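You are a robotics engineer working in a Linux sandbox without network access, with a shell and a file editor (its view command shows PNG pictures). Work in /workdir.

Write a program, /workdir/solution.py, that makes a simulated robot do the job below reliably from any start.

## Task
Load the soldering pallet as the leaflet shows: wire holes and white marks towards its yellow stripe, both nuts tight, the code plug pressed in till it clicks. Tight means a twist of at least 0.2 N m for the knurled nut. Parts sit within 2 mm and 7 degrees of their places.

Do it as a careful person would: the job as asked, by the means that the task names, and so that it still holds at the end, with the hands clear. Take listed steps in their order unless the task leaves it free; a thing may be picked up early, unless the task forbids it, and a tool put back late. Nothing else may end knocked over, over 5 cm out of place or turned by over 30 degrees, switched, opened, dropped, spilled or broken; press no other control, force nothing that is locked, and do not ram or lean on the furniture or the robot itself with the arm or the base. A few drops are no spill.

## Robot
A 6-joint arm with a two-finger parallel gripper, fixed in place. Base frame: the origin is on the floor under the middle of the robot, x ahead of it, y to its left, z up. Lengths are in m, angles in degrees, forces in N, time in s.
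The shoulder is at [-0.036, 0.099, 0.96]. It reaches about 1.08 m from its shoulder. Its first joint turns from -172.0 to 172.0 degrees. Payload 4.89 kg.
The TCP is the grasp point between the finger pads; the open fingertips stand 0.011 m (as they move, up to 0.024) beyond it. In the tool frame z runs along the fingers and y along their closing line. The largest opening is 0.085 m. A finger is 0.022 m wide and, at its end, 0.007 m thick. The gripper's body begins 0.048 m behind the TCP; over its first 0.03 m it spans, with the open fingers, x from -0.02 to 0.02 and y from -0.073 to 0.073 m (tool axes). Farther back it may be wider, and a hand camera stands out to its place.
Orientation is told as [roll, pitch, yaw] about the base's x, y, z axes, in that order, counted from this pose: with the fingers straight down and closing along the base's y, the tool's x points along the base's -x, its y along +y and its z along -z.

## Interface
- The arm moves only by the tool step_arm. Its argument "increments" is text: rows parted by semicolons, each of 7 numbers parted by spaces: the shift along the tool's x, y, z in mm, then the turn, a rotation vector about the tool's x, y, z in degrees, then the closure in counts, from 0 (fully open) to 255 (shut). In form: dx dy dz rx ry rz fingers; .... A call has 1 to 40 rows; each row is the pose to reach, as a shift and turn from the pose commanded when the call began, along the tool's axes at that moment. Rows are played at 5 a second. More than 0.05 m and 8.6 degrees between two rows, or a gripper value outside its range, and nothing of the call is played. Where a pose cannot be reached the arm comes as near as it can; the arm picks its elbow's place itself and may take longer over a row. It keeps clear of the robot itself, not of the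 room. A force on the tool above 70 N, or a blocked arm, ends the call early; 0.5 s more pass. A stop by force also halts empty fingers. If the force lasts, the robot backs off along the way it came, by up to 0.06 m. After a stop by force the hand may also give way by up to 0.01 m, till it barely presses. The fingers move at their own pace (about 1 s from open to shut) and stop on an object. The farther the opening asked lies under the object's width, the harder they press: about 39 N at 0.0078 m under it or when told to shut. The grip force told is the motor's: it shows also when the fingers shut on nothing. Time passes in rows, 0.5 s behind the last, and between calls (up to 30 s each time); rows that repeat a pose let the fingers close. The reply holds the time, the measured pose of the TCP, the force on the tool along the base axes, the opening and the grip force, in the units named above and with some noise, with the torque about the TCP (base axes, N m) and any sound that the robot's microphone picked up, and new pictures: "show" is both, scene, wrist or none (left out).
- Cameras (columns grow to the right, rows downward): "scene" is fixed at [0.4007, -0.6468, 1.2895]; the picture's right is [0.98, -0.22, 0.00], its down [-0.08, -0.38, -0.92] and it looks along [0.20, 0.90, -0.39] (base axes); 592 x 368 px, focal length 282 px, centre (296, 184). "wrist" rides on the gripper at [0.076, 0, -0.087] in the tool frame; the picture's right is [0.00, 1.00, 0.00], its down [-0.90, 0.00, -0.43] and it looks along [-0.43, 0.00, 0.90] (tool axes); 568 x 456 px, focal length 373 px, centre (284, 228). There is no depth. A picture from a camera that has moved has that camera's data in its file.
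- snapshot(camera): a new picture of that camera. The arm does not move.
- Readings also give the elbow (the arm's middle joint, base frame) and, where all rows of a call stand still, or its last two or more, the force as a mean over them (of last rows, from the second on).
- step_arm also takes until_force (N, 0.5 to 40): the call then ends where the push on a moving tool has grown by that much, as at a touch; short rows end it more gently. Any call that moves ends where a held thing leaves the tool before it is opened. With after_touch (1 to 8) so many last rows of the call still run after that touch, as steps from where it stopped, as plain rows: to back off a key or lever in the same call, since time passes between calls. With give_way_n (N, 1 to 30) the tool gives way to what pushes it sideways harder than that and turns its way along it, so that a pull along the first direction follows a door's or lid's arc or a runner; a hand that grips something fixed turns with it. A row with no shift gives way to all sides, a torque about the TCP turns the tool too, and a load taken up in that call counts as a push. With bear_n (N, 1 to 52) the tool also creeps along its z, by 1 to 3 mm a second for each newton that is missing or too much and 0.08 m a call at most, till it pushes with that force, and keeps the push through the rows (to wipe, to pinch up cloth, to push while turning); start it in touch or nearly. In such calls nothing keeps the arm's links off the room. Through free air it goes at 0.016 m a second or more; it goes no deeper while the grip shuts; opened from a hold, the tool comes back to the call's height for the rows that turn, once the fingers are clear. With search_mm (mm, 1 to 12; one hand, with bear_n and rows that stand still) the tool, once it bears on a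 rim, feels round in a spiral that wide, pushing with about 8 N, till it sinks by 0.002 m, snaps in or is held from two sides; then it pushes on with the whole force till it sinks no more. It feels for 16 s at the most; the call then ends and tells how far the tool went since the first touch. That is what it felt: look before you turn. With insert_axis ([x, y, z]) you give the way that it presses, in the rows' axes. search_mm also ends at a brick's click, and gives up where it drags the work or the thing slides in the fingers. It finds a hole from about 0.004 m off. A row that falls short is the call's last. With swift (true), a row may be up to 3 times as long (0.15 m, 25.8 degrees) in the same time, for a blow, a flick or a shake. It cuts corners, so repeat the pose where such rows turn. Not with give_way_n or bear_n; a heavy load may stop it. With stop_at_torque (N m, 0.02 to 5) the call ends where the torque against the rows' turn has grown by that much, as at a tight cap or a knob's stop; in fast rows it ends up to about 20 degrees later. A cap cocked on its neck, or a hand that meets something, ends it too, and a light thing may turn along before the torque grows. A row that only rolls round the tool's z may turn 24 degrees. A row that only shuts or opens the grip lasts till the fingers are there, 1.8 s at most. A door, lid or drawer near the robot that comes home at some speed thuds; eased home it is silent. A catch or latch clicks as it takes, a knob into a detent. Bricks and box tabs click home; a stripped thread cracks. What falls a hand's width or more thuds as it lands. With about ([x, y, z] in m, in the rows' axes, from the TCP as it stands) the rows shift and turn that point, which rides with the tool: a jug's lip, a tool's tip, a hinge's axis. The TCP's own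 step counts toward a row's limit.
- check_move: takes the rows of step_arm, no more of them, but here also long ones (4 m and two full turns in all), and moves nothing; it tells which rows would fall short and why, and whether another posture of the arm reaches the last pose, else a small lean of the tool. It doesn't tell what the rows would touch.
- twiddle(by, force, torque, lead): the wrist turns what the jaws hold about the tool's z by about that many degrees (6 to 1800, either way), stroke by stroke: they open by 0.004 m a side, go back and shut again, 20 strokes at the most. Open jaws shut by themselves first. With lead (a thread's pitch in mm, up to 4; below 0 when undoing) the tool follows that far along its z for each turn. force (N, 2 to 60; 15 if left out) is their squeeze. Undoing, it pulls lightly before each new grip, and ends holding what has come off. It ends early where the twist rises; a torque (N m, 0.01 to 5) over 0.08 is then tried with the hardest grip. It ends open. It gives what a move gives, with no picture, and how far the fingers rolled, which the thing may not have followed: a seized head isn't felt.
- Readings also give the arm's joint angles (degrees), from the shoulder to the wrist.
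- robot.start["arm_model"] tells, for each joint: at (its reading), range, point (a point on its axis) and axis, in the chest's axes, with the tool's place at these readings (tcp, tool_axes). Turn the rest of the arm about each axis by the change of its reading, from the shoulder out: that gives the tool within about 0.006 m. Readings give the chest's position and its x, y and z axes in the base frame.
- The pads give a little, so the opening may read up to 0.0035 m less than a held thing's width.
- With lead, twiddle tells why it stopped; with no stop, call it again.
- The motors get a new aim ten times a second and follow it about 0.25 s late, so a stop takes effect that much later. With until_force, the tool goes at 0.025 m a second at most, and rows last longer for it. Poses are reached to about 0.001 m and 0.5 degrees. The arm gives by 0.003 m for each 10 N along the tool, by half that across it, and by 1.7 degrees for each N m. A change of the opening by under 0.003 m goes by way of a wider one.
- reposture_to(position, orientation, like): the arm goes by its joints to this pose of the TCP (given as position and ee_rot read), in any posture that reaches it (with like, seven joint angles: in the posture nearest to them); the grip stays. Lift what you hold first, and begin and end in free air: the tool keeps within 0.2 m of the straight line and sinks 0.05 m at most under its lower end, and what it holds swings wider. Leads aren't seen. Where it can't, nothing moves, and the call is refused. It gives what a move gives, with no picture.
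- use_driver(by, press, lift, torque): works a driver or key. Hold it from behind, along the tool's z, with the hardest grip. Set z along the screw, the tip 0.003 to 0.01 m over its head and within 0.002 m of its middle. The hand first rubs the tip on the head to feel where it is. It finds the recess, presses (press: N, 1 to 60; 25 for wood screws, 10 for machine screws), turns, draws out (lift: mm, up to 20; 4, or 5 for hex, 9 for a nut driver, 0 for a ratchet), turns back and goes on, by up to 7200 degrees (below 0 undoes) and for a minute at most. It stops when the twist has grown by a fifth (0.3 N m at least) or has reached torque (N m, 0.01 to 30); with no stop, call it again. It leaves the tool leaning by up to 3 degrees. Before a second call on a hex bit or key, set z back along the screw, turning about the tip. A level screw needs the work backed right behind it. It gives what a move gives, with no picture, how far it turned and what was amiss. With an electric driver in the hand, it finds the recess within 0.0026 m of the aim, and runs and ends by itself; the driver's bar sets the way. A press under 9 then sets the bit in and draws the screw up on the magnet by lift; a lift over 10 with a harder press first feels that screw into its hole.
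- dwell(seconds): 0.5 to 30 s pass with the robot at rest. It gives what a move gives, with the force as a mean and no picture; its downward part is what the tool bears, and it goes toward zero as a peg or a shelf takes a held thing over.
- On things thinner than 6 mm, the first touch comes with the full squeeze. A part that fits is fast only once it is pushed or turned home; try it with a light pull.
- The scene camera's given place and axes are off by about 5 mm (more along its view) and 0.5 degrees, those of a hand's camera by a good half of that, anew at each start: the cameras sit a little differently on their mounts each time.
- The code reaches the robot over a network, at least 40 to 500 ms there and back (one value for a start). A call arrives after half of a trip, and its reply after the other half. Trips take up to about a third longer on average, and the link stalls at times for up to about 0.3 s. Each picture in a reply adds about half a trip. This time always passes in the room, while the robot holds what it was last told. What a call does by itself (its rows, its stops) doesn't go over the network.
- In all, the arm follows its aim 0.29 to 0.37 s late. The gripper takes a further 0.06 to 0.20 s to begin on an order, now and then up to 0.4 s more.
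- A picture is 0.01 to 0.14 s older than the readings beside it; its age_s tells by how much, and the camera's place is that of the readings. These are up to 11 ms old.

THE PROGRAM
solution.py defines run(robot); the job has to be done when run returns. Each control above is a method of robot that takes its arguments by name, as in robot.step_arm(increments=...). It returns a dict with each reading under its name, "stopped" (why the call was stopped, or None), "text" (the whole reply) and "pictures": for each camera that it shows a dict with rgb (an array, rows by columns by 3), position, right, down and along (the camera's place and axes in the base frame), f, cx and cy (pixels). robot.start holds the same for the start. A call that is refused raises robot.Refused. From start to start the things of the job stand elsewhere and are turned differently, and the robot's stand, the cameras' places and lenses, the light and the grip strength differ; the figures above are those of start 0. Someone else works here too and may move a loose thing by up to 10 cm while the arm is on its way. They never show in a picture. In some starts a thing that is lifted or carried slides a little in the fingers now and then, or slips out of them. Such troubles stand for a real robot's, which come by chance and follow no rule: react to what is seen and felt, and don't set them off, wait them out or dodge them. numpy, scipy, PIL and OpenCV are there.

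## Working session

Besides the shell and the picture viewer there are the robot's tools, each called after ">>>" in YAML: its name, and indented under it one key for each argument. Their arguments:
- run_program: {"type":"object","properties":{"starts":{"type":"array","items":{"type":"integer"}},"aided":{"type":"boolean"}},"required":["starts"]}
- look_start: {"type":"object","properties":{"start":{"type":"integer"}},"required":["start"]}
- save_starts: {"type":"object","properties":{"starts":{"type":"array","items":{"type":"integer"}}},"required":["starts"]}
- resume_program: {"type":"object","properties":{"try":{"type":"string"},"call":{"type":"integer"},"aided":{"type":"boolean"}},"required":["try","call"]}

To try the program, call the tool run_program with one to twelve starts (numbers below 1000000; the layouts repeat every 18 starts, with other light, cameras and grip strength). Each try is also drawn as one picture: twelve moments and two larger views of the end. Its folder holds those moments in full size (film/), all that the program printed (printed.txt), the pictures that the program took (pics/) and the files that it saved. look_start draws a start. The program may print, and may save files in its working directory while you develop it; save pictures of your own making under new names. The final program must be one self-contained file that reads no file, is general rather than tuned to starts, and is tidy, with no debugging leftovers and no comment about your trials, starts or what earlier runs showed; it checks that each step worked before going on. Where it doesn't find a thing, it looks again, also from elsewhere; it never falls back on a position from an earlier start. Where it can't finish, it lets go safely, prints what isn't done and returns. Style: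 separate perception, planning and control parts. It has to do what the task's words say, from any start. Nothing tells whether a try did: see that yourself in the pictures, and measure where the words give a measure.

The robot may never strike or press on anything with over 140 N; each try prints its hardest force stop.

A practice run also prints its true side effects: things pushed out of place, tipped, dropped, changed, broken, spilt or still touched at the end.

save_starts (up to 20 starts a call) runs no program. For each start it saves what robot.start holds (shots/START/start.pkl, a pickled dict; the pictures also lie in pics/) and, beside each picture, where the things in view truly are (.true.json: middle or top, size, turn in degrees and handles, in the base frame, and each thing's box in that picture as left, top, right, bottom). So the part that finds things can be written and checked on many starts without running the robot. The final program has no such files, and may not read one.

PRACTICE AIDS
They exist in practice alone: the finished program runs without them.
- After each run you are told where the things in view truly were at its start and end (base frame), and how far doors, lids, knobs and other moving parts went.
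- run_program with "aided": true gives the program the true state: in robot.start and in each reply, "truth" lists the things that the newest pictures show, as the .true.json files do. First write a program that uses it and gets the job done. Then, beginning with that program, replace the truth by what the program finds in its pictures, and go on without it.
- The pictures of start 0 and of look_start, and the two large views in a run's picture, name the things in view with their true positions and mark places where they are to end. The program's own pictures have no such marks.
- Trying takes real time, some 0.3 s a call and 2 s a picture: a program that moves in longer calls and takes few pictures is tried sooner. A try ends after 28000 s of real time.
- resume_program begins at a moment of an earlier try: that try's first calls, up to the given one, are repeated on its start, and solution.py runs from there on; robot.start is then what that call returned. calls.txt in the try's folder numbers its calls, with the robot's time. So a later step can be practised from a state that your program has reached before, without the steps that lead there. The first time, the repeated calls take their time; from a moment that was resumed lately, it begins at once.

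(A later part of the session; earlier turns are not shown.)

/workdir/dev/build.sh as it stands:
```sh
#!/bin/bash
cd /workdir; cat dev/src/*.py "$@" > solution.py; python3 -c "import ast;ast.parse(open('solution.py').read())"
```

```bash
cd /workdir && cat dev/src/00_head.py dev/src/10_shapes.py dev/src/12_things.py dev/src/15_hand.py
```

```text
"""Loads the soldering pallet: terminals, relays, boards, clamp bar, nuts and code plug.

The file has five parts: geometry and the shapes of the things, perception, planning,
control, and the job that ties them together. Lengths are in metres unless a name or a
comment says millimetres, angles are in degrees, and a pose is a 4 x 4 matrix.
"""
from contextlib import suppress
from dataclasses import dataclass, field, replace
from functools import cached_property, lru_cache, partial
from itertools import islice, product

import cv2
import numpy as np
from scipy import ndimage
from scipy.linalg import block_diag
from scipy.spatial.transform import Rotation

# ======================================================================================
# Geometry
# ======================================================================================

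MM = 0.001
X, Y, Z = np.eye(3)


def unit(v):
    v = np.asarray(v, float)
    return v / np.maximum(np.linalg.norm(v, axis=-1, keepdims=True), 1e-12)


def pose(rotation=np.eye(3), position=(0.0, 0.0, 0.0)):
    """One pose, or a stack of them."""
    rotation, position = np.asarray(rotation, float), np.asarray(position, float)
    result = np.zeros(np.broadcast_shapes(rotation.shape[:-2], position.shape[:-1]) + (4, 4))
    result[..., :3, :3], result[..., :3, 3], result[..., 3, 3] = rotation, position, 1.0
    return result


def inverse(T):
    back = np.swapaxes(T[..., :3, :3], -1, -2)
    return pose(back, -(back @ T[..., :3, 3:])[..., 0])


def apply(T, points):
    """Points (n, 3) under one pose or a stack of poses; a single point under one pose."""
    points = np.asarray(points, float)
    if points.ndim == 1:
        return T[..., :3, :3] @ points + T[..., :3, 3]
    return points @ np.swapaxes(T[..., :3, :3], -1, -2) + T[..., None, :3, 3]


def turn(axis, degrees):
    """Rotation matrix about an axis; a stack of them for several angles."""
    return Rotation.from_rotvec(np.radians(degrees)[..., None] * unit(axis)).as_matrix()


def turn_onto(a, b):
    """The smallest rotation that takes direction a to direction b."""
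    axis = np.cross(a, b)
    if np.linalg.norm(axis) < 1e-9:
        axis = np.cross(a, X if abs(unit(a)[0]) < 0.9 else Y)
    return turn(axis, angle(a, b))


def shifted(T, by):
    return pose(T[..., :3, :3], T[..., :3, 3] + by)


def turned(T, rotation, about):
    return pose(rotation @ T[:3, :3], about + rotation @ (T[:3, 3] - about))


def angle(a, b):
    return np.degrees(np.arccos(np.clip(np.sum(unit(a) * unit(b), axis=-1), -1, 1)))


def turn_between(A, B):
    trace = np.sum(A[..., :3, :3] * B[..., :3, :3], axis=(-1, -2))
    return np.degrees(np.arccos(np.clip((trace - 1) / 2, -1, 1)))


def distance(A, B):
    return np.linalg.norm(A[..., :3, 3] - B[..., :3, 3], axis=-1)


def blend(A, B, share):
    """The poses that lie so far along the straight way from A to B."""
    share = np.asarray(share, float)[..., None]
    spin = Rotation.from_matrix(B[:3, :3] @ A[:3, :3].T).as_rotvec()
    return pose(Rotation.from_rotvec(share * spin).as_matrix() @ A[:3, :3],
                A[:3, 3] + share * (B[:3, 3] - A[:3, 3]))


def nudged(T, change):
    """T shifted by change[:3] and turned about its own origin by change[3:] (radians)."""
    return pose(Rotation.from_rotvec(change[..., 3:]).as_matrix() @ T[..., :3, :3],
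                T[..., :3, 3] + change[..., :3])


def looking(heading, slant):
    """The direction that leans by `slant` from straight down, towards that heading."""
    return turn(Z, float(heading)) @ turn(Y, -float(slant)) @ -Z


# ---- Solids --------------------------------------------------------------------------

@dataclass
class Prism:
    """A convex solid: an outline (counter-clockwise) drawn out along the z of its frame."""
    outline: np.ndarray
    low: float
    high: float
    paint: str
    frame: np.ndarray

    @property
    def flat(self):
        """Whether this is only a painted patch."""
        return self.high - self.low < 0.2 * MM

    def ring(self, z):
        return apply(self.frame, np.c_[self.outline, np.full(len(self.outline), z)])

    def faces(self):
        """Corners and outward normal of the top, the bottom and the sides."""
        top, bottom, up = self.ring(self.high), self.ring(self.low), self.frame[:3, 2]
        faces = [(top, up), (bottom[::-1], -up)]
        for i in range(len(top)):
            faces.append((np.array([bottom[i - 1], bottom[i], top[i], top[i - 1]]),
                          unit(np.cross(top[i] - top[i - 1], up))))
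        return faces

    @cached_property
    def planes(self):
        normals = np.array([normal for _, normal in self.faces()])
        return normals, np.array([corners[0] @ normal for corners, normal in self.faces()])

    @cached_property
    def corners(self):
        return np.vstack([self.ring(self.low), self.ring(self.high)])

    @cached_property
    def sphere(self):
        centre = self.corners.mean(axis=0)
        return centre, np.linalg.norm(self.corners - centre, axis=1).max()

    def depth(self, points):
        """How far points lie inside the solid; below zero outside."""
        normals, offsets = self.planes
        return (offsets - points @ normals.T).min(axis=-1)

    def blocks(self, points, eye):
        """Whether the solid stands between each point and the eye."""
        normals, offsets = self.planes
        room, rate = offsets - 0.15 * MM - points @ normals.T, (eye - points) @ normals.T
        share = room / np.where(np.abs(rate) < 1e-12, 1e-12, rate)
        enter = np.where(rate < 0, share, 0.0).max(axis=-1)
        return enter < np.where(rate > 0, share, 1.0).min(axis=-1)


def block(xs, ys, zs, paint, frame=pose()):
    """A box, from its extents in millimetres."""
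    outline = np.array([(xs[0], ys[0]), (xs[1], ys[0]), (xs[1], ys[1]), (xs[0], ys[1])])
    return Prism(outline * MM, zs[0] * MM, zs[1] * MM, paint, frame)


def disc(x, y, diameter, zs, paint, frame=pose()):
    """A cylinder, from its measures in millimetres."""
    around = np.linspace(0, 2 * np.pi, 24 if diameter > 10 else 12, endpoint=False)
    outline = np.c_[np.cos(around), np.sin(around)] * diameter / 2 + (x, y)
    return Prism(outline * MM, zs[0] * MM, zs[1] * MM, paint, frame)


def coat(z, layer=1):
    """The extent of a patch of paint on a face at that height."""
    return z - 0.02, z + 0.05 * layer


FRONT = pose(turn(X, 90.0))     # for patches on a -y face: x, then z, then -y
UNDER = pose(turn(X, 180.0))    # for patches on an underside: x, then -y, then -z


@dataclass
class Spots:
    """Small pieces of a surface."""
    points: np.ndarray
    normals: np.ndarray
    areas: np.ndarray
    paints: np.ndarray


@dataclass
class Edges:
    """Points on edges, with the normals of the two faces that meet there."""
    points: np.ndarray
    tangents: np.ndarray
    normals: np.ndarray
    paints: np.ndarray


class Shape:
    """What a kind of thing looks like, and the ways that it can lie."""

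    def __init__(self, name, prisms, spacing, rests=(Z,), round_=False, two_way=False):
        self.name, self.prisms, self.spacing = name, prisms, spacing * MM
        self.rests, self.round = np.array(rests, float), round_
        self.twins = pose(turn(Z, np.arange(0.0, 360, 15 if round_ else 180 if two_way else 360)))
        self.solids = [prism for prism in prisms if not prism.flat]
        self.bulk = self.solids[0]
        self.corners = np.vstack([solid.corners for solid in self.solids])
        self.low, self.high = self.corners.min(axis=0), self.corners.max(axis=0)
        self.middle = (self.low + self.high) / 2
        self.radius = np.linalg.norm(self.corners - self.middle, axis=1).max()

    def _bare(self, points, owner):
        bare = np.ones(len(points), bool)
        for prism in self.prisms:
            if prism is not owner:
                bare &= prism.depth(points) < 0
        return bare

    @cached_property
    def spots(self):
        found = []
        for prism in self.prisms:
            for corners, normal in prism.faces()[:1 if prism.flat else None]:
                points, area = face_grid(corners, normal, self.spacing)
                for point in points[self._bare(points + 0.01 * MM * normal, prism)]:
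                    found.append((point, normal, area, prism.paint))
        return Spots(*map(np.array, zip(*found)))

    @cached_property
    def edges(self):
        found = []
        for prism in self.prisms:
            top, bottom, faces = prism.ring(prism.high), prism.ring(prism.low), prism.faces()
            up, sides = faces[0][1], [normal for _, normal in faces[2:]]
            lines = []
            for i, side in enumerate(sides):
                lines.append((top[i - 1], top[i], up, up if prism.flat else side))
                if not prism.flat:
                    lines.append((bottom[i], bottom[i - 1], -up, side))
                    lines.append((top[i - 1], bottom[i - 1], side, sides[i - 1]))
            for a, b, first, second in lines:
                count = max(1, round(np.linalg.norm(b - a) / self.spacing))
                points = a + (b - a) * ((np.arange(count) + 0.5) / count)[:, None]
                outside = points + 0.01 * MM * (first + second)
                for point in points[self._bare(outside, prism)]:
                    found.append((point, unit(b - a), (first, second), prism.paint))
        return Edges(*map(np.array, zip(*found)))

    def turn_between(self, A, B):
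        """How differently two poses are turned, as far as that shows."""
        if self.round:
            return angle(A[:3, 2], B[:3, 2])
        return min(turn_between(A @ twin, B) for twin in self.twins)

    def nearest_rest(self, T):
        """Of the directions that the shape can lie with upwards, the steepest at that pose."""
        ups = self.rests @ T[:3, :3].T
        if self.round:
            ups[1] = unit(Z - T[2, 2] * T[:3, 2] + 1e-9 * X)
        return ups[np.argmin(angle(ups, Z))]

    def hides(self, points, eye):
        """Whether points in the shape's frame are hidden from the eye by the shape."""
        hidden = np.zeros(len(points), bool)
        rays = unit(points - eye)
        for solid in self.solids:
            centre, radius = solid.sphere
            near = (rays @ (centre - eye)) ** 2 > (centre - eye) @ (centre - eye) - radius ** 2
            if near.any():
                hidden[near] |= solid.blocks(points[near], eye)
        return hidden


@dataclass(eq=False)
class Thing:
    """A shape at a place."""
    shape: Shape
    pose: np.ndarray
    merit: float = 0.0      # how well the pictures bear it out
    fast: bool = False      # a nut that is tight, or a plug that has clicked

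    @property
    def centre(self):
        return apply(self.pose, self.shape.middle)

    @property
    def corners(self):
        return apply(self.pose, self.shape.corners)

    def hides(self, points, eye):
        back = inverse(self.pose)
        return self.shape.hides(apply(back, points), apply(back, eye))

    def lies_on(self, other):
        """Whether this thing is in the way of lifting the other."""
        spots = other.shape.spots
        hidden = self.hides(apply(other.pose, spots.points), other.centre + 5 * Z)
        upward = np.maximum(spots.normals @ other.pose[2, :3], 0) * spots.areas
        return self is not other and upward @ hidden > 25 * MM ** 2

    def depth(self, points):
        """How far points lie inside the thing; below zero outside."""
        local = apply(inverse(self.pose), points)
        return np.max([solid.depth(local) for solid in self.shape.solids], axis=0)


def face_grid(corners, normal, spacing):
    """Evenly spread points on a convex face, and the area that each stands for."""
    along = unit(corners[1] - corners[0])
    axes = np.array([along, np.cross(normal, along)])
    flat = (corners - corners[0]) @ axes.T
    steps = []
    for low, high in zip(flat.min(axis=0), flat.max(axis=0)):
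        count = max(1 if len(corners) == 4 else 2, round((high - low) / spacing))
        steps.append(low + (high - low) * (np.arange(count) + 0.5) / count)
    grid = np.array(list(product(*steps)))
    outline = (flat / MM).astype(np.float32)
    grid = grid[[cv2.pointPolygonTest(outline, tuple(point / MM), False) >= 0 for point in grid]]
    return corners[0] + grid @ axes, cv2.contourArea(outline) * MM ** 2 / len(grid)


# ---- The things, in millimetres; each part is drawn the way it goes into the pallet -------

TABLE = 0.74    # height of the table top, in metres
STATIONS = (-72, 0, 72)
STUDS = ((-124, -5), (124, -5))
SOCKET = (122, 38)
BOX_RESTS = (Z, X, -X, Y, -Y, -Z)

PALLET = Shape("pallet", [
    block((-142, 142), (-52, 52), (8, 20), "brown"),
    block((-142, 142), (-52, 52), (0, 8), "grey"),
    block((-95.1, 95.1), (-48.6, -41.4), coat(20), "gold"),
    disc(*SOCKET, 16, coat(20), "red"), disc(*SOCKET, 8.4, coat(20, 2), "hole"),
    *[block((x - 7.2, x + 7.2), (0.5, 3.5), coat(20), "white") for x in STATIONS],
    *[disc(x + dx, y, 6.3, (20, 31), "metal")
      for x, dx, y in product(STATIONS, (-18.5, 18.5), (-27.5, 27.5))],
    *[disc(x + side * 18.5, side * 27.5, 3, (31, 40), "pin")
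      for x, side in product(STATIONS, (-1, 1))],
    *[disc(*stud, 12, (20, 32.8), "metal") for stud in STUDS],
    *[disc(*stud, 5.6, (32.8, 52), "metal") for stud in STUDS]], spacing=5)

TERMINAL = Shape("screw terminal", [
    block((-11.35, 11.35), (-6, 6), (0, 16.6), "green"),
    *[block((x - 2.5, x + 2.5), (6.5, 13.5), coat(6), "bore", FRONT) for x in (-7.6, 0, 7.6)],
    *[disc(x, 0, 5.5, coat(0), "bore", UNDER) for x in (-7.6, 0, 7.6)],
    *[block((x - 0.5, x + 0.5), (-0.5, 0.5), (16.6, 22), "pin") for x in (-7.6, 0, 7.6)]],
    spacing=2, rests=BOX_RESTS)

RELAY = Shape("relay", [
    block((-7.6, 7.6), (-9.4, 9.4), (0, 16.8), "blue"),
    block((-7.8, 7.8), (-9.7, -3.45), (8.9, 17.1), "white"),
    block((-6.85, 6.85), (-3.5, 8.6), coat(16.8), "black"),
    *[block((x - 0.5, x + 0.5), (y - 0.5, y + 0.5), (16.8, 22), "pin")
      for x, y in ((-6, 7.1), (6, 7.1), (-6, -5.1), (6, -5.1), (0, -7.1))]],
    spacing=2, rests=BOX_RESTS)

BOARD_HOLES = ((-18.5, -27.5, 6.5, 3.3), (18.5, 27.5, 6.5, 3.3), *[
    (x, y, 5, 2.2) for x, y in ((-7.6, -21), (0, -21), (7.6, -21), (-6, 21.95), (6, 21.95),
                                (-6, 9.75), (6, 9.75), (0, 7.75))])
BOARD = Shape("board", [
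    block((-23.1, 23.1), (-32.1, 32.1), (0, 1.6), "green"),
    block((-11.15, 17.2), (-31, -28.05), coat(1.6), "gold"),
    *[disc(x, y, ring, coat(1.6), "gold") for x, y, ring, _ in BOARD_HOLES],
    *[disc(x, y, hole, coat(1.6, 2), "hole") for x, y, _, hole in BOARD_HOLES],
    *[disc(x, -y, hole, coat(0), "hole", UNDER) for x, y, _, hole in BOARD_HOLES]],
    spacing=3, rests=(Z, -Z))

BAR = Shape("clamp bar", [
    block((-136, 136), (-9, 9), (2, 12), "metal"),
    *[block((x - 17, x + 17), (-8, 8), (0, 2), "red") for x in STATIONS],
    *[disc(x, 0, 7, coat(12), "hole") for x in (-124, 124)],
    *[disc(x, 0, 7, coat(-2), "hole", UNDER) for x in (-124, 124)]],
    spacing=4, rests=(Z, Y, -Y, -Z), two_way=True)

NUT = Shape("knurled nut", [
    disc(0, 0, 26, (4.8, 12.7), "gold"), disc(0, 0, 13.7, (0, 4.8), "gold"),
    disc(0, 0, 6.7, coat(12.7), "hole"), disc(0, 0, 7.4, coat(0), "hole", UNDER)],
    spacing=2, rests=(Z, X, -Z), round_=True)

PLUG = Shape("code plug", [disc(0, 0, 14.7, (11.5, 33.3), "red"), disc(0, 0, 5.8, (0, 11.5), "shank")],
             spacing=2, rests=(Z, X, -Z), round_=True)

LEAFLET = Shape("leaflet", [
    block((-210, 210), (0, 4), (0, 328), "sheet", pose(turn(X, -36.0))),
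    block((-250, 250), (-45, -1), coat(0), "table"),
    *[block(xs, (0, 70), coat(0), "table") for xs in ((-250, -211), (211, 250))]], spacing=10)

BLOCKS = (
    Shape("clamp parts block", [block((-50, 50), (-145, 145), (0, 15), "grey")], 8, two_way=True),
    Shape("flat parts block", [block((-50, 50), (-95, 95), (0, 8), "grey")], 8, two_way=True))

REST_SLOTS = (-80, 0, 80)
BOARD_REST = Shape("board rest", [
    block((-110, 110), (-38, 38), (0, 4), "rest"),
    *[block((x + dx - 3, x + dx + 3), (-38, 38), (4, 13), "rest")
      for x, dx in product(REST_SLOTS, (-12, 12))]], spacing=6, two_way=True)

FURNISHINGS = (
    *BLOCKS, BOARD_REST,
    Shape("plug carton", [block((-32, 32), (-20, 20), (0, 16), "white"),
                          block((-32, 32), (8.3, 20), coat(16), "green")], 4),
    Shape("board case", [block((-37.5, 37), (-26, 26), (0, 17), "black"),
                         block((-30.5, 30.5), (-17.5, 17.5), coat(17), "gold"),
                         block((-21, 22), (-15, 0), coat(17, 2), "white")], 4))


@dataclass(frozen=True)
class Place:
    """Where a part goes in the pallet, and how far above that it first meets something."""
    shape: Shape
    position: tuple
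    entry: float

    def on(self, pallet):
        return pallet.pose @ pose(position=np.array(self.position) * MM)

    def takes(self, T, pallet):
        """Whether a part at that pose is in this place; a nut or the plug need not be fast yet."""
        x, y, z = (inverse(self.on(pallet)) @ T)[:3, 3]
        highest = self.entry - 0.5 * MM if self.shape.round else 2 * MM
        return (np.hypot(x, y) < 2 * MM and -3 * MM < z < highest
                and self.shape.turn_between(T, self.on(pallet)) < (10 if self.shape.round else 6))


TERMINAL_PLACES = tuple(Place(TERMINAL, (x, -21, 14), 6 * MM) for x in STATIONS)
RELAY_PLACES = tuple(Place(RELAY, (x, 15, 14), 6 * MM) for x in STATIONS)
BOARD_PLACES = tuple(Place(BOARD, (x, 0, 31), 9 * MM) for x in STATIONS)
BAR_PLACE = Place(BAR, (0, -5, 32.6), 17.4 * MM)
NUT_PLACES = tuple(Place(NUT, (*stud, 44.6), 7.4 * MM) for stud in STUDS)
PLUG_PLACE = Place(PLUG, (*SOCKET, 8.5), 11.5 * MM)
PLACES = (*TERMINAL_PLACES, *RELAY_PLACES, *BOARD_PLACES, BAR_PLACE, *NUT_PLACES, PLUG_PLACE)


# ---- The hand ------------------------------------------------------------------------

FULL_GAP = 0.0851
CAMERA_MOUNT = pose(turn(Y, -25.5) @ turn(Z, 90.0), [0.076, 0, -0.087])


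def fingertip(gap):
    """How far the fingertips stand beyond the TCP; they swing back as they open."""
    link = 0.057
    return 0.0243 - 0.94 * (link - np.sqrt(link ** 2 - max(gap / 2 - 0.0046, 0) ** 2))


def finger_boxes(gap):
    """Pad, back and knuckle of both fingers, as (low, high) corners in the tool frame."""
    tip, boxes = fingertip(gap), []
    for half_width, inner, outer, near, far in ((11, 0, 7.3, 0, 38), (8, 7, 13, 5, 40),
                                                (19.5, 0, 24, 38, 62)):
        for side in (-1, 1):
            ys = sorted(side * (gap / 2 + y * MM) for y in (inner, outer))
            boxes.append((np.array([-half_width * MM, ys[0], tip - far * MM]),
                          np.array([half_width * MM, ys[1], tip - near * MM])))
    return boxes


def box_spheres(low, high, spacing):
    """A box as spheres (x, y, z, radius): large ones that fill it, and points on its edges."""
    def grid(a, b):
        return np.array(list(product(*[np.linspace(p, q, int(np.ceil((q - p) / spacing - 1e-6)) + 1)
                                       for p, q in zip(a, b)])))
    low, high = np.asarray(low), np.asarray(high)
    radius = (high - low).min() / 2
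    inner, outer = grid(low + radius, high - radius), grid(low, high)
    outer = outer[np.sum(np.isclose(outer, low) | np.isclose(outer, high), axis=1) >= 2]
    return np.vstack([np.c_[inner, np.full(len(inner), radius)], np.c_[outer, np.zeros(len(outer))]])


@lru_cache(maxsize=200)
def hand_spheres(gap):
    """The hand as spheres in the tool frame, finest at the fingertips."""
    boxes = finger_boxes(gap) + [([-0.02, -0.037, -0.078], [0.02, 0.037, -0.048])]
    spheres = [box_spheres(low, high, spacing) for (low, high), spacing in
               zip(boxes, (0.0055, 0.0055, 0.009, 0.009, 0.02, 0.02, 0.025))]
    shut = 1 - gap / FULL_GAP
    link = np.linspace([gap / 2 + 0.0257, fingertip(gap) - 0.0574],
                       [0.062 - 0.0065 * shut ** 2, -0.094 + 0.024 * shut], 5)
    spheres += [[x, side * y, z, 0.007] for (y, z), x, side in product(link, (-0.008, 0.008), (-1, 1))]
    spheres += [[0, 0, z, 0.046] for z in np.arange(-0.105, -0.25, -0.027)]
    spheres += [[0.081, 0, -0.097, 0.024], [0.055, 0, -0.11, 0.016], [-0.04, 0, -0.105, 0.028]]
    return np.vstack(spheres)
```

```bash
cd /workdir && cat dev/src/60_arm.py dev/src/70_skills.py
```

```text
# ======================================================================================
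# Control
# ======================================================================================

class Setback(Exception):
    """A step didn't work out; looking again and trying again may help."""


class Arm:
    """Turns poses into rows, and keeps track of the commanded and the measured pose."""

    def __init__(self, robot):
        self.robot, self.clicks = robot, 0
        self._read(robot.start)
        self.aim = self.pose.copy()
        self.opening = self.gap

    def _read(self, reply):
        self.reply = reply
        rotation = Rotation.from_euler("xyz", reply["ee_rot"], degrees=True).as_matrix()
        self.pose = pose(rotation @ np.diag([-1.0, 1.0, -1.0]), reply["position"])
        self.gap = reply["finger_gap"]
        self.roll = reply["joint angles"][-1]
        self.clicks += any(word in str(reply.get("heard")) for word in ("click", "snap"))

    def _call(self, control, **arguments):
        try:
            self._read(getattr(self.robot, control)(**arguments))
        except self.robot.Refused as refusal:
            raise Setback(f"the robot refused a move ({refusal})") from None

    def _rows(self, poses):
        counts = int(np.clip(round(255 * (1 - self.opening / FULL_GAP)), 0, 255))
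        steps = inverse(self.aim) @ np.asarray(poses)
        numbers = np.c_[steps[:, :3, 3] / MM,
                        Rotation.from_matrix(steps[:, :3, :3]).as_rotvec(degrees=True)]
        return "; ".join(" ".join(f"{v:.3f}" for v in row) + f" {counts}" for row in numbers)

    def play(self, poses, **options):
        """Runs through the poses. False if the robot stopped or fell short."""
        poses = np.asarray(poses)
        for first in range(0, len(poses), 40):
            rows = poses[first:first + 40]
            self._call("step_arm", increments=self._rows(rows), **options)
            if (self.reply["stopped"] or "bear_n" in options or distance(self.pose, rows[-1]) > 0.005
                    or turn_between(self.pose, rows[-1]) > 2):
                self.aim = self.pose.copy()
                return False
            self.aim = rows[-1].copy()
        return True

    def slide(self, goal, step=0.02, spin=6.0, **options):
        """Moves in a straight line, in rows of the given length and turn."""
        count = int(np.ceil(max(distance(self.aim, goal) / step, turn_between(self.aim, goal) / spin, 1)))
        return self.play(blend(self.aim, goal, np.arange(1, count + 1) / count), **options)

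    def feel(self, goal, step=3 * MM, force=4.0):
        """Moves slowly in a straight line. True if something was met on the way."""
        return not self.slide(goal, step, until_force=force) and bool(self.reply["stopped"])

    def settle(self, goal, within=0.3 * MM):
        """Takes out what is left between the measured pose and the goal, in free air."""
        for _ in range(3):
            if distance(self.pose, goal) < within and turn_between(self.pose, goal) < 0.3:
                break
            self.aim = self.pose.copy()
            if not self.slide(goal, 0.01):
                break
        self.aim = self.pose.copy()

    def bear(self, force, **options):
        """Pushes straight down with that force."""
        self.play([self.aim] * 4, bear_n=force, insert_axis=list(-self.aim[2, :3]), **options)

    def weigh(self):
        """The upward force on the tool at rest."""
        self.play([self.aim] * 3)
        return self.reply.get("mean force", self.reply["wrist_force"])[2]

    def ease_off(self):
        """Backs off upwards till the hand barely presses."""
        for _ in range(4):
            push = self.reply["wrist_force"][2]
            if push > 3:
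                self.slide(shifted(self.aim, 0.33 * MM * push * Z))
            self.aim = self.pose.copy()

    def twiddle(self, **options):
        self._call("twiddle", **options)
        self.aim, self.opening = self.pose.copy(), self.gap

    def set_opening(self, opening):
        self.opening = float(np.clip(opening, 0, FULL_GAP))
        self.play([self.aim])

    def picture(self):
        self.play([self.aim], show="wrist")
        return self.reply["pictures"]["wrist"]


CRUISE = TABLE + 0.045      # the hand stays above this on its way, in case a thing has been moved
SQUEEZE = 8 * MM            # how far under a part's width the fingers are told to close
PITCH = 1.0 * MM            # of the studs' thread
THREAD_START = 6.0 * MM     # how far over its seat a nut meets the thread
SLACK = 0.7 * MM            # how far over its seat a nut waits till both are on
TIGHT = 0.3                 # the twist that the nuts are tightened to, in N m


class Worker:
    """The robot's skills: going, looking, picking up, setting down and fitting."""

    def __init__(self, robot, scene):
        self.arm, self.scene, self.camera = Arm(robot), scene, Camera()
        self.mover = Mover(Kinematics(robot.start))
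        scene_camera = pose(position=robot.start["pictures"]["scene"]["position"])
        self.fixed = [Obstacle(scene_camera, np.full(3, 0.05))]
        self.planner = Planner(self.mover, self.fixed)
        self.held = self.plan = None    # the part in the fingers, in the tool frame, and its plan

    # ---- Going and looking

    def obstacles(self):
        floor = floor_at(CRUISE if self.scene.leaflets else TABLE + 0.3)
        return obstacles_of(self.scene.things) + self.fixed + [floor]

    def route(self, goal):
        load = apply(self.held.pose, self.held.shape.edges.points[::4]) if self.held else None
        gap = max(self.arm.gap, self.arm.opening)
        return self.mover.route(self.arm.aim, goal, gap, self.obstacles(), load)

    def travel(self, goal):
        for _ in range(3):
            rows = self.route(goal)
            if rows is None:
                break
            if self.arm.play(rows):
                return
            if self.arm.reply["stopped"]:
                self.check_grip()
                raise Setback("the arm was stopped on its way")
        raise Setback("there is no free way for the arm")

    def rise(self):
        """Takes the open hand up, clear of the things."""
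        self.arm.slide(shifted(self.arm.aim, RISES[-1] * way_out(self.arm.aim)), 0.012)

    def view(self):
        return View(self.arm.picture(), self.arm.pose, self.arm.gap, self.camera)

    def look(self, target, directions, reach, above=8.0, costs=0.0):
        """A view of the target along the cheapest of the directions that can be had; or None."""
        self.arm.opening = FULL_GAP
        tools = np.array([self.mover.viewpoints(target, way, reach, above) for way in directions])
        costs = (np.reshape(costs, (-1, 1)) + 0.3 * self.mover.effort(self.arm.aim, tools)
                 + angle(tools[..., :3, 2], -Z)).ravel()
        tools, obstacles = tools.reshape(-1, 4, 4), self.obstacles()

        def blocked(some):
            return np.where(self.mover.room(tools[some], FULL_GAP, obstacles) > 4 * MM, 0, np.inf)

        for _, i in islice(ranked(costs, blocked), 12):
            if self.route(tools[i]) is not None:
                self.travel(tools[i])
                return self.view()
        return None

    def look_around(self, thing, count, views=(), slant=33):
        """The given views of a thing and so many more, from directions far apart."""
        reach = 0.27 if thing.shape.radius > 0.1 else 0.185
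        angles = np.array(list(product(np.arange(0, 360, 20), (slant, slant - 18, slant + 12))))
        directions = np.array([looking(*pair) for pair in angles])
        points = apply(thing.pose, thing.shape.bulk.corners)
        screens = near(self.scene.without(thing), thing.centre, reach)
        hidden = np.array([np.mean(np.any([other.hides(points, thing.centre - reach * way)
                                           for other in screens], axis=0)) for way in directions])
        views = list(views)
        for _ in range(count):
            apart = np.min([np.full(len(directions), 55.0)]
                           + [angle(directions, thing.centre - view.eye) for view in views], axis=0)
            costs = 150 * hidden - 3 * apart + 2 * np.abs(angles[:, 1] - slant)
            view = self.look(thing.centre, directions, reach, costs=costs)
            views += [view] if view else []
        if not views:
            raise Setback(f"the {thing.shape.name} can't be looked at")
        return views

    def follow_pallet(self, views):
        """Corrects the pallet's pose, which small pushes may have changed."""
        scene = self.scene
        screens = scene.screens(scene.pallet) + ([self.carried()] if self.held else [])
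        fit = refine(PALLET, scene.pallet.pose, views, NUDGED, screens)
        if fit.edges < 0.35:
            raise Setback("the pallet is no longer where it was")
        if len(views) > 1 or distance(fit.pose, scene.pallet.pose) > 0.6 * MM:
            scene.move_pallet(fit.pose)

    # ---- Holding

    def carried(self):
        """The held part, at its place in the room."""
        return replace(self.held, pose=self.arm.pose @ self.held.pose)

    def holding(self):
        return self.arm.gap > self.plan.width - SQUEEZE / 2

    def check_grip(self):
        if self.held and not self.holding():
            raise Setback(f"the {self.held.shape.name} has slipped out of the fingers")

    def check_hold(self):
        """Looks how the part sits in the fingers. Gives the view."""
        view = self.view()
        self.check_grip()
        fit = find_in_hand(self.held, view)
        if fit.edges > 0.5:
            self.held.pose = fit.pose
        return view

    def tool_for(self, part_pose, rise=0.0):
        return shifted(part_pose, rise * Z) @ inverse(self.held.pose)

    def reach_down(self, tool, part):
        """Lowers the open fingers round a part, ready to stop at a touch."""
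        arm, out = self.arm, way_out(tool)
        arm.settle(shifted(tool, RISES[-1] * out), within=MM)
        if arm.feel(shifted(tool, 2 * MM * out), 4 * MM) and distance(arm.pose, tool) > 3 * MM:
            raise Setback(f"the fingers met something on the way to the {part.shape.name}")
        arm.settle(tool, within=0.35 * MM)

    def grasp(self, part, plan):
        """Closes the fingers on the part that they are round."""
        arm = self.arm
        if plan.skims:
            arm.set_opening(plan.width + 2 * PLAYS[-1])
            arm.feel(shifted(arm.aim, -5 * MM * way_out(arm.aim)), 1.2 * MM, 2.5)
        arm.set_opening(plan.width - SQUEEZE)
        if not -SQUEEZE / 2 < arm.gap - plan.width < 1.5 * MM:
            arm.set_opening(plan.width + 2 * plan.play)
            raise Setback(f"the fingers didn't close on the {part.shape.name} as they should")
        planned, measured = inverse(plan.grip), inverse(arm.pose) @ plan.start
        self.held = Thing(part.shape, shifted(planned, (measured - planned)[:3, 3] * [1, 0, 1]))
        self.plan = plan
        self.scene.loose.remove(part)

    def lift(self):
        """Lifts the held part clear of the things. One that is stuck is let go."""
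        arm, name = self.arm, self.held.shape.name
        start, out = arm.aim, way_out(arm.aim)
        if arm.feel(shifted(start, 0.02 * out), force=7):
            self.check_grip()
            self.let_go(self.plan.play)
            raise Setback(f"the {name} didn't come free")
        arm.slide(shifted(start, RISES[-1] * out), 0.012)
        self.check_grip()

    def pick_up(self, part, plan):
        tool = plan.start @ plan.grip
        self.arm.opening = plan.width + 2 * plan.play
        try:
            self.travel(shifted(tool, RISES[-1] * way_out(tool)))
            if not still_there(part, [self.view()], self.scene.screens(part), 2.5 * MM):
                raise Setback(f"the {part.shape.name} is no longer where it was")
            self.reach_down(tool, part)
            self.grasp(part, plan)
            self.lift()
        except Setback:
            self.planner.failures.append(tool)
            raise

    def let_go(self, play):
        """Opens the fingers, and notes the part as lying there. Gives the part."""
        part, self.held = self.carried(), None
        self.scene.loose.append(part)
        self.arm.set_opening(self.plan.width + 2 * play)
        return part

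    def set_down(self, end, play):
        """Lowers the held part onto a surface and lets go. Gives the part."""
        arm = self.arm
        self.travel(self.tool_for(end, RISES[-1]))
        self.check_hold()
        touched = (arm.feel(self.tool_for(end, 8 * MM))
                   or arm.feel(self.tool_for(end, -8 * MM), 1.2 * MM, 2.5))
        self.check_grip()
        if not touched:
            raise Setback("there was nothing to set the part down on")
        arm.slide(shifted(arm.aim, 0.4 * MM * Z))
        part = self.let_go(play)
        part.pose = toppled(part)
        if drag_out(arm.aim).any():
            arm.feel(shifted(arm.aim, drag_out(arm.aim) + MM * Z), force=8)
        self.rise()
        return part

    # ---- Fitting

    def bring_to(self, place):
        """Carries the held part to just over its place. Gives its pose when seated."""
        arm, scene = self.arm, self.scene
        twin = inverse(self.plan.pallet) @ self.plan.end
        high = max(place.entry + 0.02, CRUISE + 0.02 - self.plan.end[2, 3])
        self.travel(self.tool_for(scene.pallet.pose @ twin, high))
        self.follow_pallet([self.check_hold()])
        seat = scene.pallet.pose @ twin
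        if place.shape is NUT and angle(self.held.pose[:3, 2], -Z) > 3:
            raise Setback("the nut has turned in the fingers")
        if arm.feel(self.tool_for(seat, place.entry + 5 * MM), 4 * MM):
            self.check_grip()
            raise Setback(f"something is in the way of the {place.shape.name}")
        self.check_hold()
        arm.settle(self.tool_for(seat, place.entry + 3 * MM))
        return seat

    def height_over(self, seat):
        """How far the held part is above that pose."""
        return self.carried().pose[2, 3] - seat[2, 3]

    def touch_down(self, seat, force=4.0):
        """Lowers the held part till it meets something. Gives its height over the seat."""
        depth = self.height_over(seat) + 3 * MM
        self.arm.feel(shifted(self.arm.aim, -depth * Z), 1.2 * MM, force)
        self.check_grip()
        return self.height_over(seat)

    def lower_into(self, place, seat):
        """Lowers the held part, feeling for the opening. True if it went in."""
        enough = max(2 * MM, self.touch_down(seat) - 0.6 * place.entry)
        for _ in range(2):
            if self.height_over(seat) > enough:
                self.arm.bear(10, search_mm=4)
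                self.arm.ease_off()
                self.check_grip()
        return self.height_over(seat) < enough + 0.8 * MM

    def start_nut(self, place, seat):
        """Turns the held nut onto its stud. True if it then withstands a light pull."""
        arm, hanging = self.arm, self.arm.weigh()
        self.touch_down(seat, force=3.0)
        angles = np.arange(8.0, min(170 - arm.roll, 321), 8)
        arm.play([turned(arm.aim, turn(-Z, by), self.carried().centre) for by in angles], bear_n=3)
        self.check_grip()
        arm.slide(shifted(arm.aim, 3 * MM * Z))
        if arm.weigh() > hanging - 1.5:
            return False
        arm.slide(shifted(arm.aim, -2 * MM * Z))
        arm.aim = arm.pose.copy()
        height = THREAD_START - PITCH * angles[-1] / 360
        self.held.pose = inverse(arm.pose) @ shifted(self.carried().pose, (height - self.height_over(seat)) * Z)
        return True

    def press_in(self, place, seat):
        """Presses the held plug into its socket till it clicks. True if it is in the socket."""
        arm, clicks = self.arm, self.arm.clicks
        if self.touch_down(seat) > place.entry - 2 * MM:
            arm.bear(8, search_mm=3)
        for force in (8, 12, 16, 20):
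            if arm.clicks == clicks and self.height_over(seat) > -3 * MM:
                arm.bear(force)
        arm.ease_off()
        self.check_grip()
        self.held.fast = arm.clicks > clicks
        return self.held.fast or self.height_over(seat) < place.entry - 3 * MM

    def fit(self, place):
        """Puts the held part into its place and lets go. Gives the part."""
        insert = {NUT: self.start_nut, PLUG: self.press_in}.get(place.shape, self.lower_into)
        for _ in range(2):
            seat = self.bring_to(place)
            if insert(place, seat):
                part = self.let_go(self.plan.end_play)
                if place.shape is NUT:
                    self.run_down(part, seat)
                self.rise()
                return part
            self.lift()
        raise Setback(f"the {place.shape.name} doesn't go in")

    # ---- Making fast

    def reach_nut(self, nut):
        """Puts the open fingers round a nut that is on its stud."""
        plan = self.planner.around_nut(nut, self.scene.without(nut))
        if not plan:
            raise Setback("the fingers can't get at the nut")
        tool, before = plan.start @ plan.grip, self.scene.pallet.pose
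        self.arm.opening = plan.width + 2 * plan.play
        self.travel(shifted(tool, RISES[-1] * Z))
        self.follow_pallet([self.view()])
        self.reach_down(self.scene.pallet.pose @ inverse(before) @ tool, nut)

    def run_down(self, nut, seat):
        """Turns the nut between the fingers down its stud, but leaves it loose.

        Tightened alone, it would lever the bar's other end up off its stud."""
        turns = np.clip((nut.pose[2, 3] - seat[2, 3] - SLACK) / PITCH, 0.1, 5)
        self.arm.twiddle(by=360 * turns, force=20, lead=PITCH / MM)
        if "nothing" in str(self.arm.reply["stopped"]):
            self.arm.set_opening(0.04)
            raise Setback("the nut has come off its stud")
        nut.pose = shifted(nut.pose, -PITCH * self.arm.reply["fingers rolled"] / 360 * Z)

    def tighten(self, nut):
        """Turns a nut till it is tight. Gives how far the fingers rolled."""
        arm, rolled = self.arm, 0.0
        self.reach_nut(nut)
        for _ in range(4):
            arm.twiddle(by=720, force=30, torque=TIGHT, lead=PITCH / MM)
            rolled += arm.reply["fingers rolled"]
            if arm.reply["stopped"]:
                break
        tight = "torque asked for" in str(arm.reply["stopped"])
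        arm.set_opening(0.04)
        self.rise()
        if not tight:
            raise Setback("the nut doesn't get tight")
        return rolled

    def press_home(self, plug, seat):
        """Presses on the plug's top with shut fingers. True if it clicks or is all the way in."""
        arm, clicks = self.arm, self.arm.clicks
        top = apply(seat, PLUG.high[2] * Z)
        tools = pose(turn(Z, np.arange(0.0, 360, 30)) @ turn(X, 180.0), top + fingertip(0) * Z)
        tool = tools[np.argmin(self.mover.effort(arm.aim, tools))]
        arm.opening = 0.0
        self.travel(shifted(tool, (plug.pose[2, 3] - seat[2, 3] + 0.02) * Z))
        if arm.feel(shifted(tool, -3 * MM * Z), 1.5 * MM):
            for force in (10, 20, 30):
                if arm.clicks == clicks:
                    arm.bear(force)
        home = arm.clicks > clicks or abs(arm.pose[2, 3] - tool[2, 3]) < MM
        arm.ease_off()
        self.rise()
        return home
```

```bash
cd /workdir && cat dev/src/80_job.py dev/src/35_scene.py
```

```text
# ======================================================================================
# The job
# ======================================================================================

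# The pallet is inspected after each stage, before the next one covers it.
STAGES = (TERMINAL_PLACES + RELAY_PLACES, BOARD_PLACES, (BAR_PLACE,), NUT_PLACES, (PLUG_PLACE,))
PALLET_VIEWS = ((0, 5), (90, 35), (0, 45), (-90, 35), (180, 15))    # headings and slants


class Job:
    """Goes through the leaflet's steps, and starts a step anew when it goes wrong."""

    def __init__(self, robot):
        self.scene = Scene()
        self.worker = Worker(robot, self.scene)
        self.sweeps = 0
        self.focus = None           # where the hand last worked
        self.uninspected = set()    # places that were worked at after their last inspection

    # ---- Looking the table over

    def find_pallet(self):
        """Looks from high up till the pallet is seen. Gives the view that shows it."""
        worker, scene = self.worker, self.scene
        for x, y in ((0.6, 0.33), (0.6, 0.5), (0.6, 0.1), (0.5, 0.3), (0.6, -0.15), (0.7, 0.35)):
            view = worker.look(np.array([x, y, TABLE]), [unit([0.35, 0, -1])], 0.52)
            if not view:
                continue
            if not scene.pallet:
                worker.camera.balance(view.rgb)
            fit = find_standing(PALLET, Chart([view], (x - 0.35, y - 0.5), (x + 0.45, y + 0.55)))
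            if fit and fit.score > 0.9:
                scene.pallet = scene.pallet or Thing(PALLET, fit.pose)
                scene.move_pallet(fit.pose)
                return view
        raise Setback("the pallet wasn't found")

    def view_pallet(self, angles):
        target, views = self.scene.pallet.pose[:3, 3] + 0.02 * Z, []
        for heading, slant in angles:
            ways = [looking(heading + aside, slant) for aside in (0, 15, -15)]
            views.append(self.worker.look(target, ways, 0.24, costs=[0, 60, 60]))
        if not any(views):
            raise Setback("the pallet can't be looked at")
        return [view for view in views if view]

    def measure_pallet(self, views):
        """Fits the pallet to views from all sides; that also shows how the camera is mounted."""
        scene, views = self.scene, views + self.view_pallet(PALLET_VIEWS)
        seed = climb(PALLET, scene.pallet.pose[None], views, 3 * MM, 5, freedom=LEVEL)[0][0]
        scene.move_pallet(refine(PALLET, seed, views, STANDING, scene.screens(scene.pallet),
                                 reaches=(12, 8, 5, 3, 2), calibrate=True).pose)

    def sweep(self, offsets, middle):
        """Views of the table around a point; each sweep looks from other directions."""
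        aside, views = (0.0, 0.4, -0.4)[self.sweeps % 3], []
        self.sweeps += 1
        for offset in offsets:
            target = np.r_[middle[:2] + offset, TABLE]
            ahead = 0.1 if target[0] < self.scene.pallet.pose[0, 3] else 0.33
            ways = unit([[ahead, aside, -1], [ahead + 0.25, aside / 2, -1]])
            views.append(self.worker.look(target, ways, 0.36, above=10, costs=[0, 60]))
        return [view for view in views if view]

    def sweep_table(self):
        rows = np.linspace(0.27, -0.37, 5) if self.sweeps else np.linspace(0.22, -0.32, 4)
        offsets = [(-0.13, y) for y in rows] + [(0.05, y) for y in rows[::-1]]
        return self.sweep(offsets, self.scene.pallet.pose[:3, 3])

    def sweep_around(self, point):
        return self.sweep([(-0.05, 0.07), (-0.05, -0.07), (0.05, -0.07), (0.05, 0.07)], point)

    def begin(self):
        """Finds the pallet, the leaflets behind it, and the things on the table."""
        arm, scene = self.worker.arm, self.scene
        arm.slide(shifted(arm.aim, max(TABLE + 0.36 - arm.aim[2, 3], 0) * Z), 0.04)
        overview = self.find_pallet()
        self.focus = middle = scene.pallet.pose[:3, 3]
        scene.leaflets = [find_leaflet([overview], middle)]
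        views = self.sweep_table()
        self.measure_pallet(views + [overview])
        scene.leaflets = [find_leaflet(views + [overview], middle - y * Y) for y in (0, 0.5)]
        scene.take_stock(views)
        if any(scene.missing(shape) for shape in SIGNS):
            scene.take_stock(views + self.sweep_table(), anywhere=True)

    def examine(self, part):
        """Measures a part from close by."""
        worker, scene = self.worker, self.scene
        self.focus = part.centre
        views = worker.look_around(part, 3)
        fit, lead = identify(part, views, scene.screens(part))
        for _ in range(3):
            if not fit or lead > 0.1:
                break
            part.pose = fit.pose
            views = worker.look_around(part, 1, views, slant=45)
            fit, lead = identify(part, views, scene.screens(part))
        if not fit:
            scene.discard(part)
            raise Setback(f"the {part.shape.name} is not where it was thought to be")
        part.pose, part.merit = fit.pose, fit.merit

    def inspect(self, places):
        """Looks at the pallet from three sides. Parts that don't sit right count as loose again."""
        scene, views = self.scene, self.view_pallet(PALLET_VIEWS[1:4])
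        self.worker.follow_pallet(views)
        for place in places:
            part = scene.loaded[place]
            fit = seen_in_place(place, scene.pallet, views, scene.screens(part))
            scene.unload(place)
            if fit:
                part.pose = fit.pose
                scene.load(place, part)
            self.uninspected.discard(place)

    # ---- Loading

    def next_part(self, place):
        """A loose part for the place: one that lies there already, else the least covered."""
        scene = self.scene
        for part in scene.parts(place.shape):
            if self.worker.planner.failures_at(part) >= 3:
                scene.discard(part)
        for _ in range(3):
            if scene.parts(place.shape):
                there = scene.lying_in(place)
                return min(scene.parts(place.shape), key=lambda part: (
                    part not in there, len(scene.lying_on(part)), -part.merit))
            scene.take_stock(self.sweep_table(), anywhere=True)
            scene.decoys.clear()
        raise Setback(f"no {place.shape.name} was found")

    def plan_aside(self, part):
        others = self.scene.without(part)
        return self.worker.planner.aside(part, others, self.scene.table.free_surfaces(others))

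    def move_aside(self, part, plan):
        if not plan:
            raise Setback(f"the fingers can't get at the {part.shape.name}")
        self.worker.pick_up(part, plan)
        part = self.worker.set_down(plan.end, plan.end_play)
        self.focus = part.centre
        return part

    def load(self, place):
        """Brings a part into its place, setting it down between if it lies awkwardly."""
        worker, scene = self.worker, self.scene
        part = self.next_part(place)
        for moves in range(6):
            self.examine(part)
            for some in scene.open_places(part.shape):
                if some.takes(part.pose, scene.pallet):
                    return scene.load(some, part)
            in_the_way = [other for other in scene.lying_on(part) + scene.lying_in(place)
                          if other is not part]
            if in_the_way:
                self.examine(in_the_way[0])
                self.move_aside(in_the_way[0], self.plan_aside(in_the_way[0]))
                continue
            plan = worker.planner.direct(part, place, scene.pallet, scene.without(part))
            detour = self.plan_aside(part) if not plan or plan.cost > 3 else None
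            if not plan or detour and detour.cost + 1 + moves < plan.cost:
                part = self.move_aside(part, detour)
                continue
            worker.pick_up(part, plan)
            self.focus = place.on(scene.pallet)[:3, 3]
            self.uninspected.add(place)
            part = worker.fit(place)
            if part.fast or seen_in_place(place, scene.pallet, [worker.view()], scene.screens(part)):
                return scene.load(place, part)
        raise Setback(f"the {place.shape.name} can't be brought into its place")

    def tighten_nuts(self):
        """Tightens the nuts by turns, so that the bar stays level, till one no longer gives."""
        worker, scene = self.worker, self.scene
        self.uninspected.update(NUT_PLACES)
        for place in NUT_PLACES:
            if scene.height_over(place) > 2.5 * MM:
                worker.reach_nut(scene.loaded[place])
                worker.run_down(scene.loaded[place], place.on(scene.pallet))
                worker.rise()
        for count, place in enumerate(NUT_PLACES[::-1] * 3):
            nut = scene.loaded[place]
            self.focus = nut.centre
            rolled = worker.tighten(nut)
            nut.pose = place.on(scene.pallet)
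            if count > 1 and rolled < 90:
                for done in NUT_PLACES:
                    scene.loaded[done].fast = True
                return
        raise Setback("the nuts keep giving")

    def press_plug(self):
        """Presses a plug home that stands in its socket and has not clicked yet."""
        plug = self.scene.loaded[PLUG_PLACE]
        self.uninspected.add(PLUG_PLACE)
        self.focus = plug.centre
        plug.fast = self.worker.press_home(plug, PLUG_PLACE.on(self.scene.pallet))
        if not plug.fast:
            raise Setback("the plug doesn't click")

    # ---- Going on after a setback

    def free_hand(self):
        """Takes the hand up, and sets down what it holds."""
        worker, scene = self.worker, self.scene
        if worker.held and not worker.holding():
            self.focus, worker.held = worker.arm.pose[:3, 3], None
        if not worker.held:
            return worker.rise()
        worker.lift()
        part, grip, plan = worker.carried(), inverse(worker.held.pose), worker.plan
        up = min(part.shape.rests, key=lambda up: angle(up, -grip[:3, 2]))
        berth = worker.planner.berth(part, grip, plan.width, up, scene.things,
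                                     scene.table.free_surfaces(scene.things))
        self.focus = worker.set_down(*(berth or (plan.start, plan.play))).centre

    def recover(self):
        """Frees the hand, and looks what has changed."""
        scene = self.scene
        self.free_hand()
        if scene.table:
            views = self.view_pallet(PALLET_VIEWS[:1])
            if not still_there(scene.pallet, views, scene.screens(scene.pallet), 2 * MM):
                self.measure_pallet([self.find_pallet()])
            scene.take_stock(self.sweep_around(self.focus), anywhere=True)
            self.uninspected.update(scene.exposed_near(self.focus))

    def next_step(self):
        """The first step that is still to be done, or None."""
        loaded = self.scene.loaded
        if not self.scene.table:
            return self.begin
        for places in STAGES:
            for place in places:
                if place not in loaded:
                    return partial(self.load, place)
            if self.uninspected.intersection(places):
                return partial(self.inspect, self.uninspected.intersection(places))
            if any(place.shape.round and not loaded[place].fast for place in places):
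                return self.tighten_nuts if places is NUT_PLACES else self.press_plug
        return None

    def work(self):
        """Takes step after step, till the job is done or too many have gone wrong in a row."""
        setbacks = 0
        for _ in range(90):
            try:
                if setbacks:
                    self.recover()
                step = self.next_step()
                if not step:
                    return
                step()
                setbacks = 0
            except Setback as setback:
                print(f"Setback: {setback}.")
                setbacks += 1
                if setbacks > 6:
                    return

    def left_to_do(self):
        loaded = self.scene.loaded
        left = [f"a {place.shape.name} is not in its place" for place in PLACES if place not in loaded]
        left += ["a nut is not tight" if part.shape is NUT else "the plug has not clicked"
                 for part in loaded.values() if part.shape.round and not part.fast]
        return left

    def run(self):
        try:
            self.work()
        finally:
            for _ in range(2):
                with suppress(Setback):
                    self.free_hand()
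                    break
            left = self.left_to_do()
            print(f"Not done: {'; '.join(left)}." if left else "The pallet is loaded.")


def run(robot):
    Job(robot).run()
# ---- Checking on things --------------------------------------------------------------

def still_there(thing, views, screens, within=6 * MM):
    """False if the views deny that a thing is where it was."""
    fit = refine(thing.shape, thing.pose, views, STANDING, screens)
    moved = np.linalg.norm(apply(fit.pose, thing.shape.middle) - thing.centre)
    return fit.in_view < 0.2 or fit.score > 0.6 and moved < within


def laid_flat(shape, fit, views, screens):
    """The fit, turned onto the nearest face if it looks just as well so."""
    up = shape.nearest_rest(fit.pose)
    if angle(up, Z) > 8:
        return fit
    flat = turned(fit.pose, turn_onto(up, Z), apply(fit.pose, shape.middle))
    flat = refine(shape, flat, views, LYING, screens)
    flat.merit = fit.merit
    return flat if flat.score > fit.score - 0.05 else fit


def toppled(part):
    """The pose that a leaning part will fall into."""
    corners = part.corners
    foot = corners[corners[:, 2] < corners[:, 2].min() + 0.5 * MM].mean(axis=0)
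    return turned(part.pose, turn_onto(part.shape.nearest_rest(part.pose), Z), foot)


def identify(thing, views, screens):
    """The fit of a part in close views, or None; and by how much it beats other ways to lie."""
    shape = thing.shape
    best, *others = search(shape, thing.centre, views, screens, thing.pose[:3, 0])
    lead = best.merit - max([fit.merit for fit in others
                             if shape.turn_between(fit.pose, best.pose) > 25], default=0)
    if best.edges < 0.55 or best.merit < 1.05:
        return None, lead
    return laid_flat(shape, best, views, screens), lead


def find_in_hand(held, view):
    """The fit, in the tool frame, of a part that may have slid between the pads.

    One view hardly shows how far off the part is. So the part is taken to have slid straight
    down, unless that looks wrong and another slide looks right."""
    shape, tool = held.shape, view.tool

    def best(seeds, count, spread, axes):
        order = np.argsort(-agreement(shape, tool @ seeds, [view]))
        fits = [refine(shape, tool @ T, [view], spread, axes=axes)
                for T in [held.pose, *seeds[order[:4 * count:4]]]]
        for fit in fits:
            fit.pose = inverse(tool) @ fit.pose
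            moved = np.linalg.norm(apply(fit.pose, shape.corners) - held.corners, axis=1).mean()
            fit.merit = fit.score - 0.12 * ramp(moved, 0, 3 * MM)
        return max(fits, key=lambda fit: fit.merit)

    down = unit(-tool[2, :3] * [1, 0, 1])
    sunk = best(shifted(held.pose, np.arange(-3, 16, 0.5)[:, None] * MM * down), 2,
                SUNK if shape.radius < 0.03 else SUNK_OR_SWUNG, tool[:3, :3] @ turn_onto(Z, down))
    if sunk.edges > 0.6 or shape is PLUG:
        return sunk
    pivot = pose(position=fingertip(view.gap) * Z)
    slides = np.array(list(product(np.arange(-7.5, 8, 1.5) * MM, [0], np.arange(-3, 13, 1.5) * MM,
                                   np.arange(-42, 43, 6.0))))
    seeds = pivot @ pose(turn(Y, slides[:, 3]), slides[:, :3]) @ inverse(pivot) @ held.pose
    slid = best(seeds, 6, SLID, tool[:3, :3])
    return slid if slid.edges > 0.75 and slid.merit > sunk.merit + 0.35 else sunk


def seen_in_place(place, pallet, views, screens):
    """The fit of a part that the views show in its place, the right way round; else None.

    A single view tells only whether it sits where it should."""
    shape, goal = place.shape, place.on(pallet)
    if len(views) == 1:
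        fit = refine(shape, goal, views, STANDING, screens)
        there = fit.edges > 0.55 and fit.in_view > 0.2 and distance(fit.pose, goal) < 1.3 * MM
        return fit if there else None
    guesses = [goal]
    if shape.round:
        guesses += [shifted(goal, share * place.entry * Z) for share in (0.3, 0.6)]
    elif len(shape.twins) == 1:
        guesses.append(goal @ pose(turn(Z, 180.0)))
    fit = max((refine(shape, T, views, screens=screens) for T in guesses), key=lambda fit: fit.score)
    return fit if fit.edges > 0.4 and place.takes(fit.pose, pallet) else None


class Scene:
    """What is known about the things on the table."""

    def __init__(self):
        self.pallet = self.table = None
        self.leaflets, self.loose, self.decoys, self.loaded = [], [], [], {}

    @property
    def things(self):
        return [self.pallet] * bool(self.pallet) + self.leaflets + self.loose + [*self.loaded.values()]

    def without(self, thing):
        return [other for other in self.things if other is not thing]

    def screens(self, thing):
        return near(self.without(thing), thing.centre, thing.shape.radius + 0.04)

    def parts(self, shape):
        return [thing for thing in self.loose if thing.shape is shape]

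    def open_places(self, shape):
        return [place for place in PLACES if place.shape is shape and place not in self.loaded]

    def missing(self, shape):
        return len(self.open_places(shape)) - len(self.parts(shape))

    def lying_on(self, thing):
        """The loose parts that lie on a thing."""
        return [other for other in near(self.loose, thing.centre, thing.shape.radius)
                if other.shape in SIGNS and other.centre[2] > thing.centre[2] - 2 * MM
                and other.lies_on(thing)]

    def lying_in(self, place):
        return self.lying_on(Thing(place.shape, place.on(self.pallet)))

    def exposed_near(self, point):
        """The filled places near a point that no other loaded part covers."""
        return [place for place, part in self.loaded.items()
                if np.linalg.norm((part.centre - point)[:2]) < part.shape.radius + 0.06
                and not any(other.centre[2] > part.centre[2] and other.lies_on(part)
                            for other in self.loaded.values())]

    def discard(self, part):
        """Drops a part that isn't there. If pictures had suggested it, they won't do so again."""
        self.loose.remove(part)
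        self.decoys += [part] if part.merit else []

    def load(self, place, part):
        """Notes a part as being in its place. A nut or the plug keeps the height that it has."""
        goal = place.on(self.pallet)
        part.pose = shifted(goal, place.shape.round * (part.pose[2, 3] - goal[2, 3]) * Z)
        self.loose.remove(part)
        self.loaded[place] = part

    def unload(self, place):
        self.loose.append(self.loaded.pop(place))

    def height_over(self, place):
        """How far the part in a place is above its seat."""
        return self.loaded[place].pose[2, 3] - place.on(self.pallet)[2, 3]

    def move_pallet(self, T):
        for thing in self.loaded.values():
            thing.pose = T @ inverse(self.pallet.pose) @ thing.pose
        self.pallet.pose = T

    def take_stock(self, views, anywhere=False):
        """Drops the things that the views no longer show, and adds those that they do."""
        middle = self.pallet.pose[:2, 3]
        self.table = self.table or Tabletop(Chart(views, middle - [0.34, 0.58], middle + [0.22, 0.42]))
        chart = Chart(views, self.table.low, self.table.high)
        for thing in list(self.loose):
            showing = best_views(views, thing.centre, 4 if thing.shape.radius < 0.05 else 9)
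            if len(showing) > 1 and not still_there(thing, showing, self.screens(thing)):
                self.loose.remove(thing)
        sheets = [apply(leaflet.pose, LEAFLET.bulk.corners) for leaflet in self.leaflets]
        area = self.table.extent & (1 - chart.footprint(sheets, 4 * MM))
        for shape in FURNISHINGS:
            if not self.parts(shape):
                fit = find_standing(shape, chart, self.things, area)
                self.loose += [Thing(shape, fit.pose)] if fit else []
        for shape in SIGNS:
            if self.missing(shape) > 0:
                self.loose += find_parts(shape, chart, self.missing(shape), self.things, self.decoys,
                                         anywhere)
```

```bash
cd /workdir && dev/build.sh dev/debug.py && free -m
```

```text
               total        used        free      shared  buff/cache   available
Mem:            3987         397        3252          13         572        3589
Swap:              0           0           0
```

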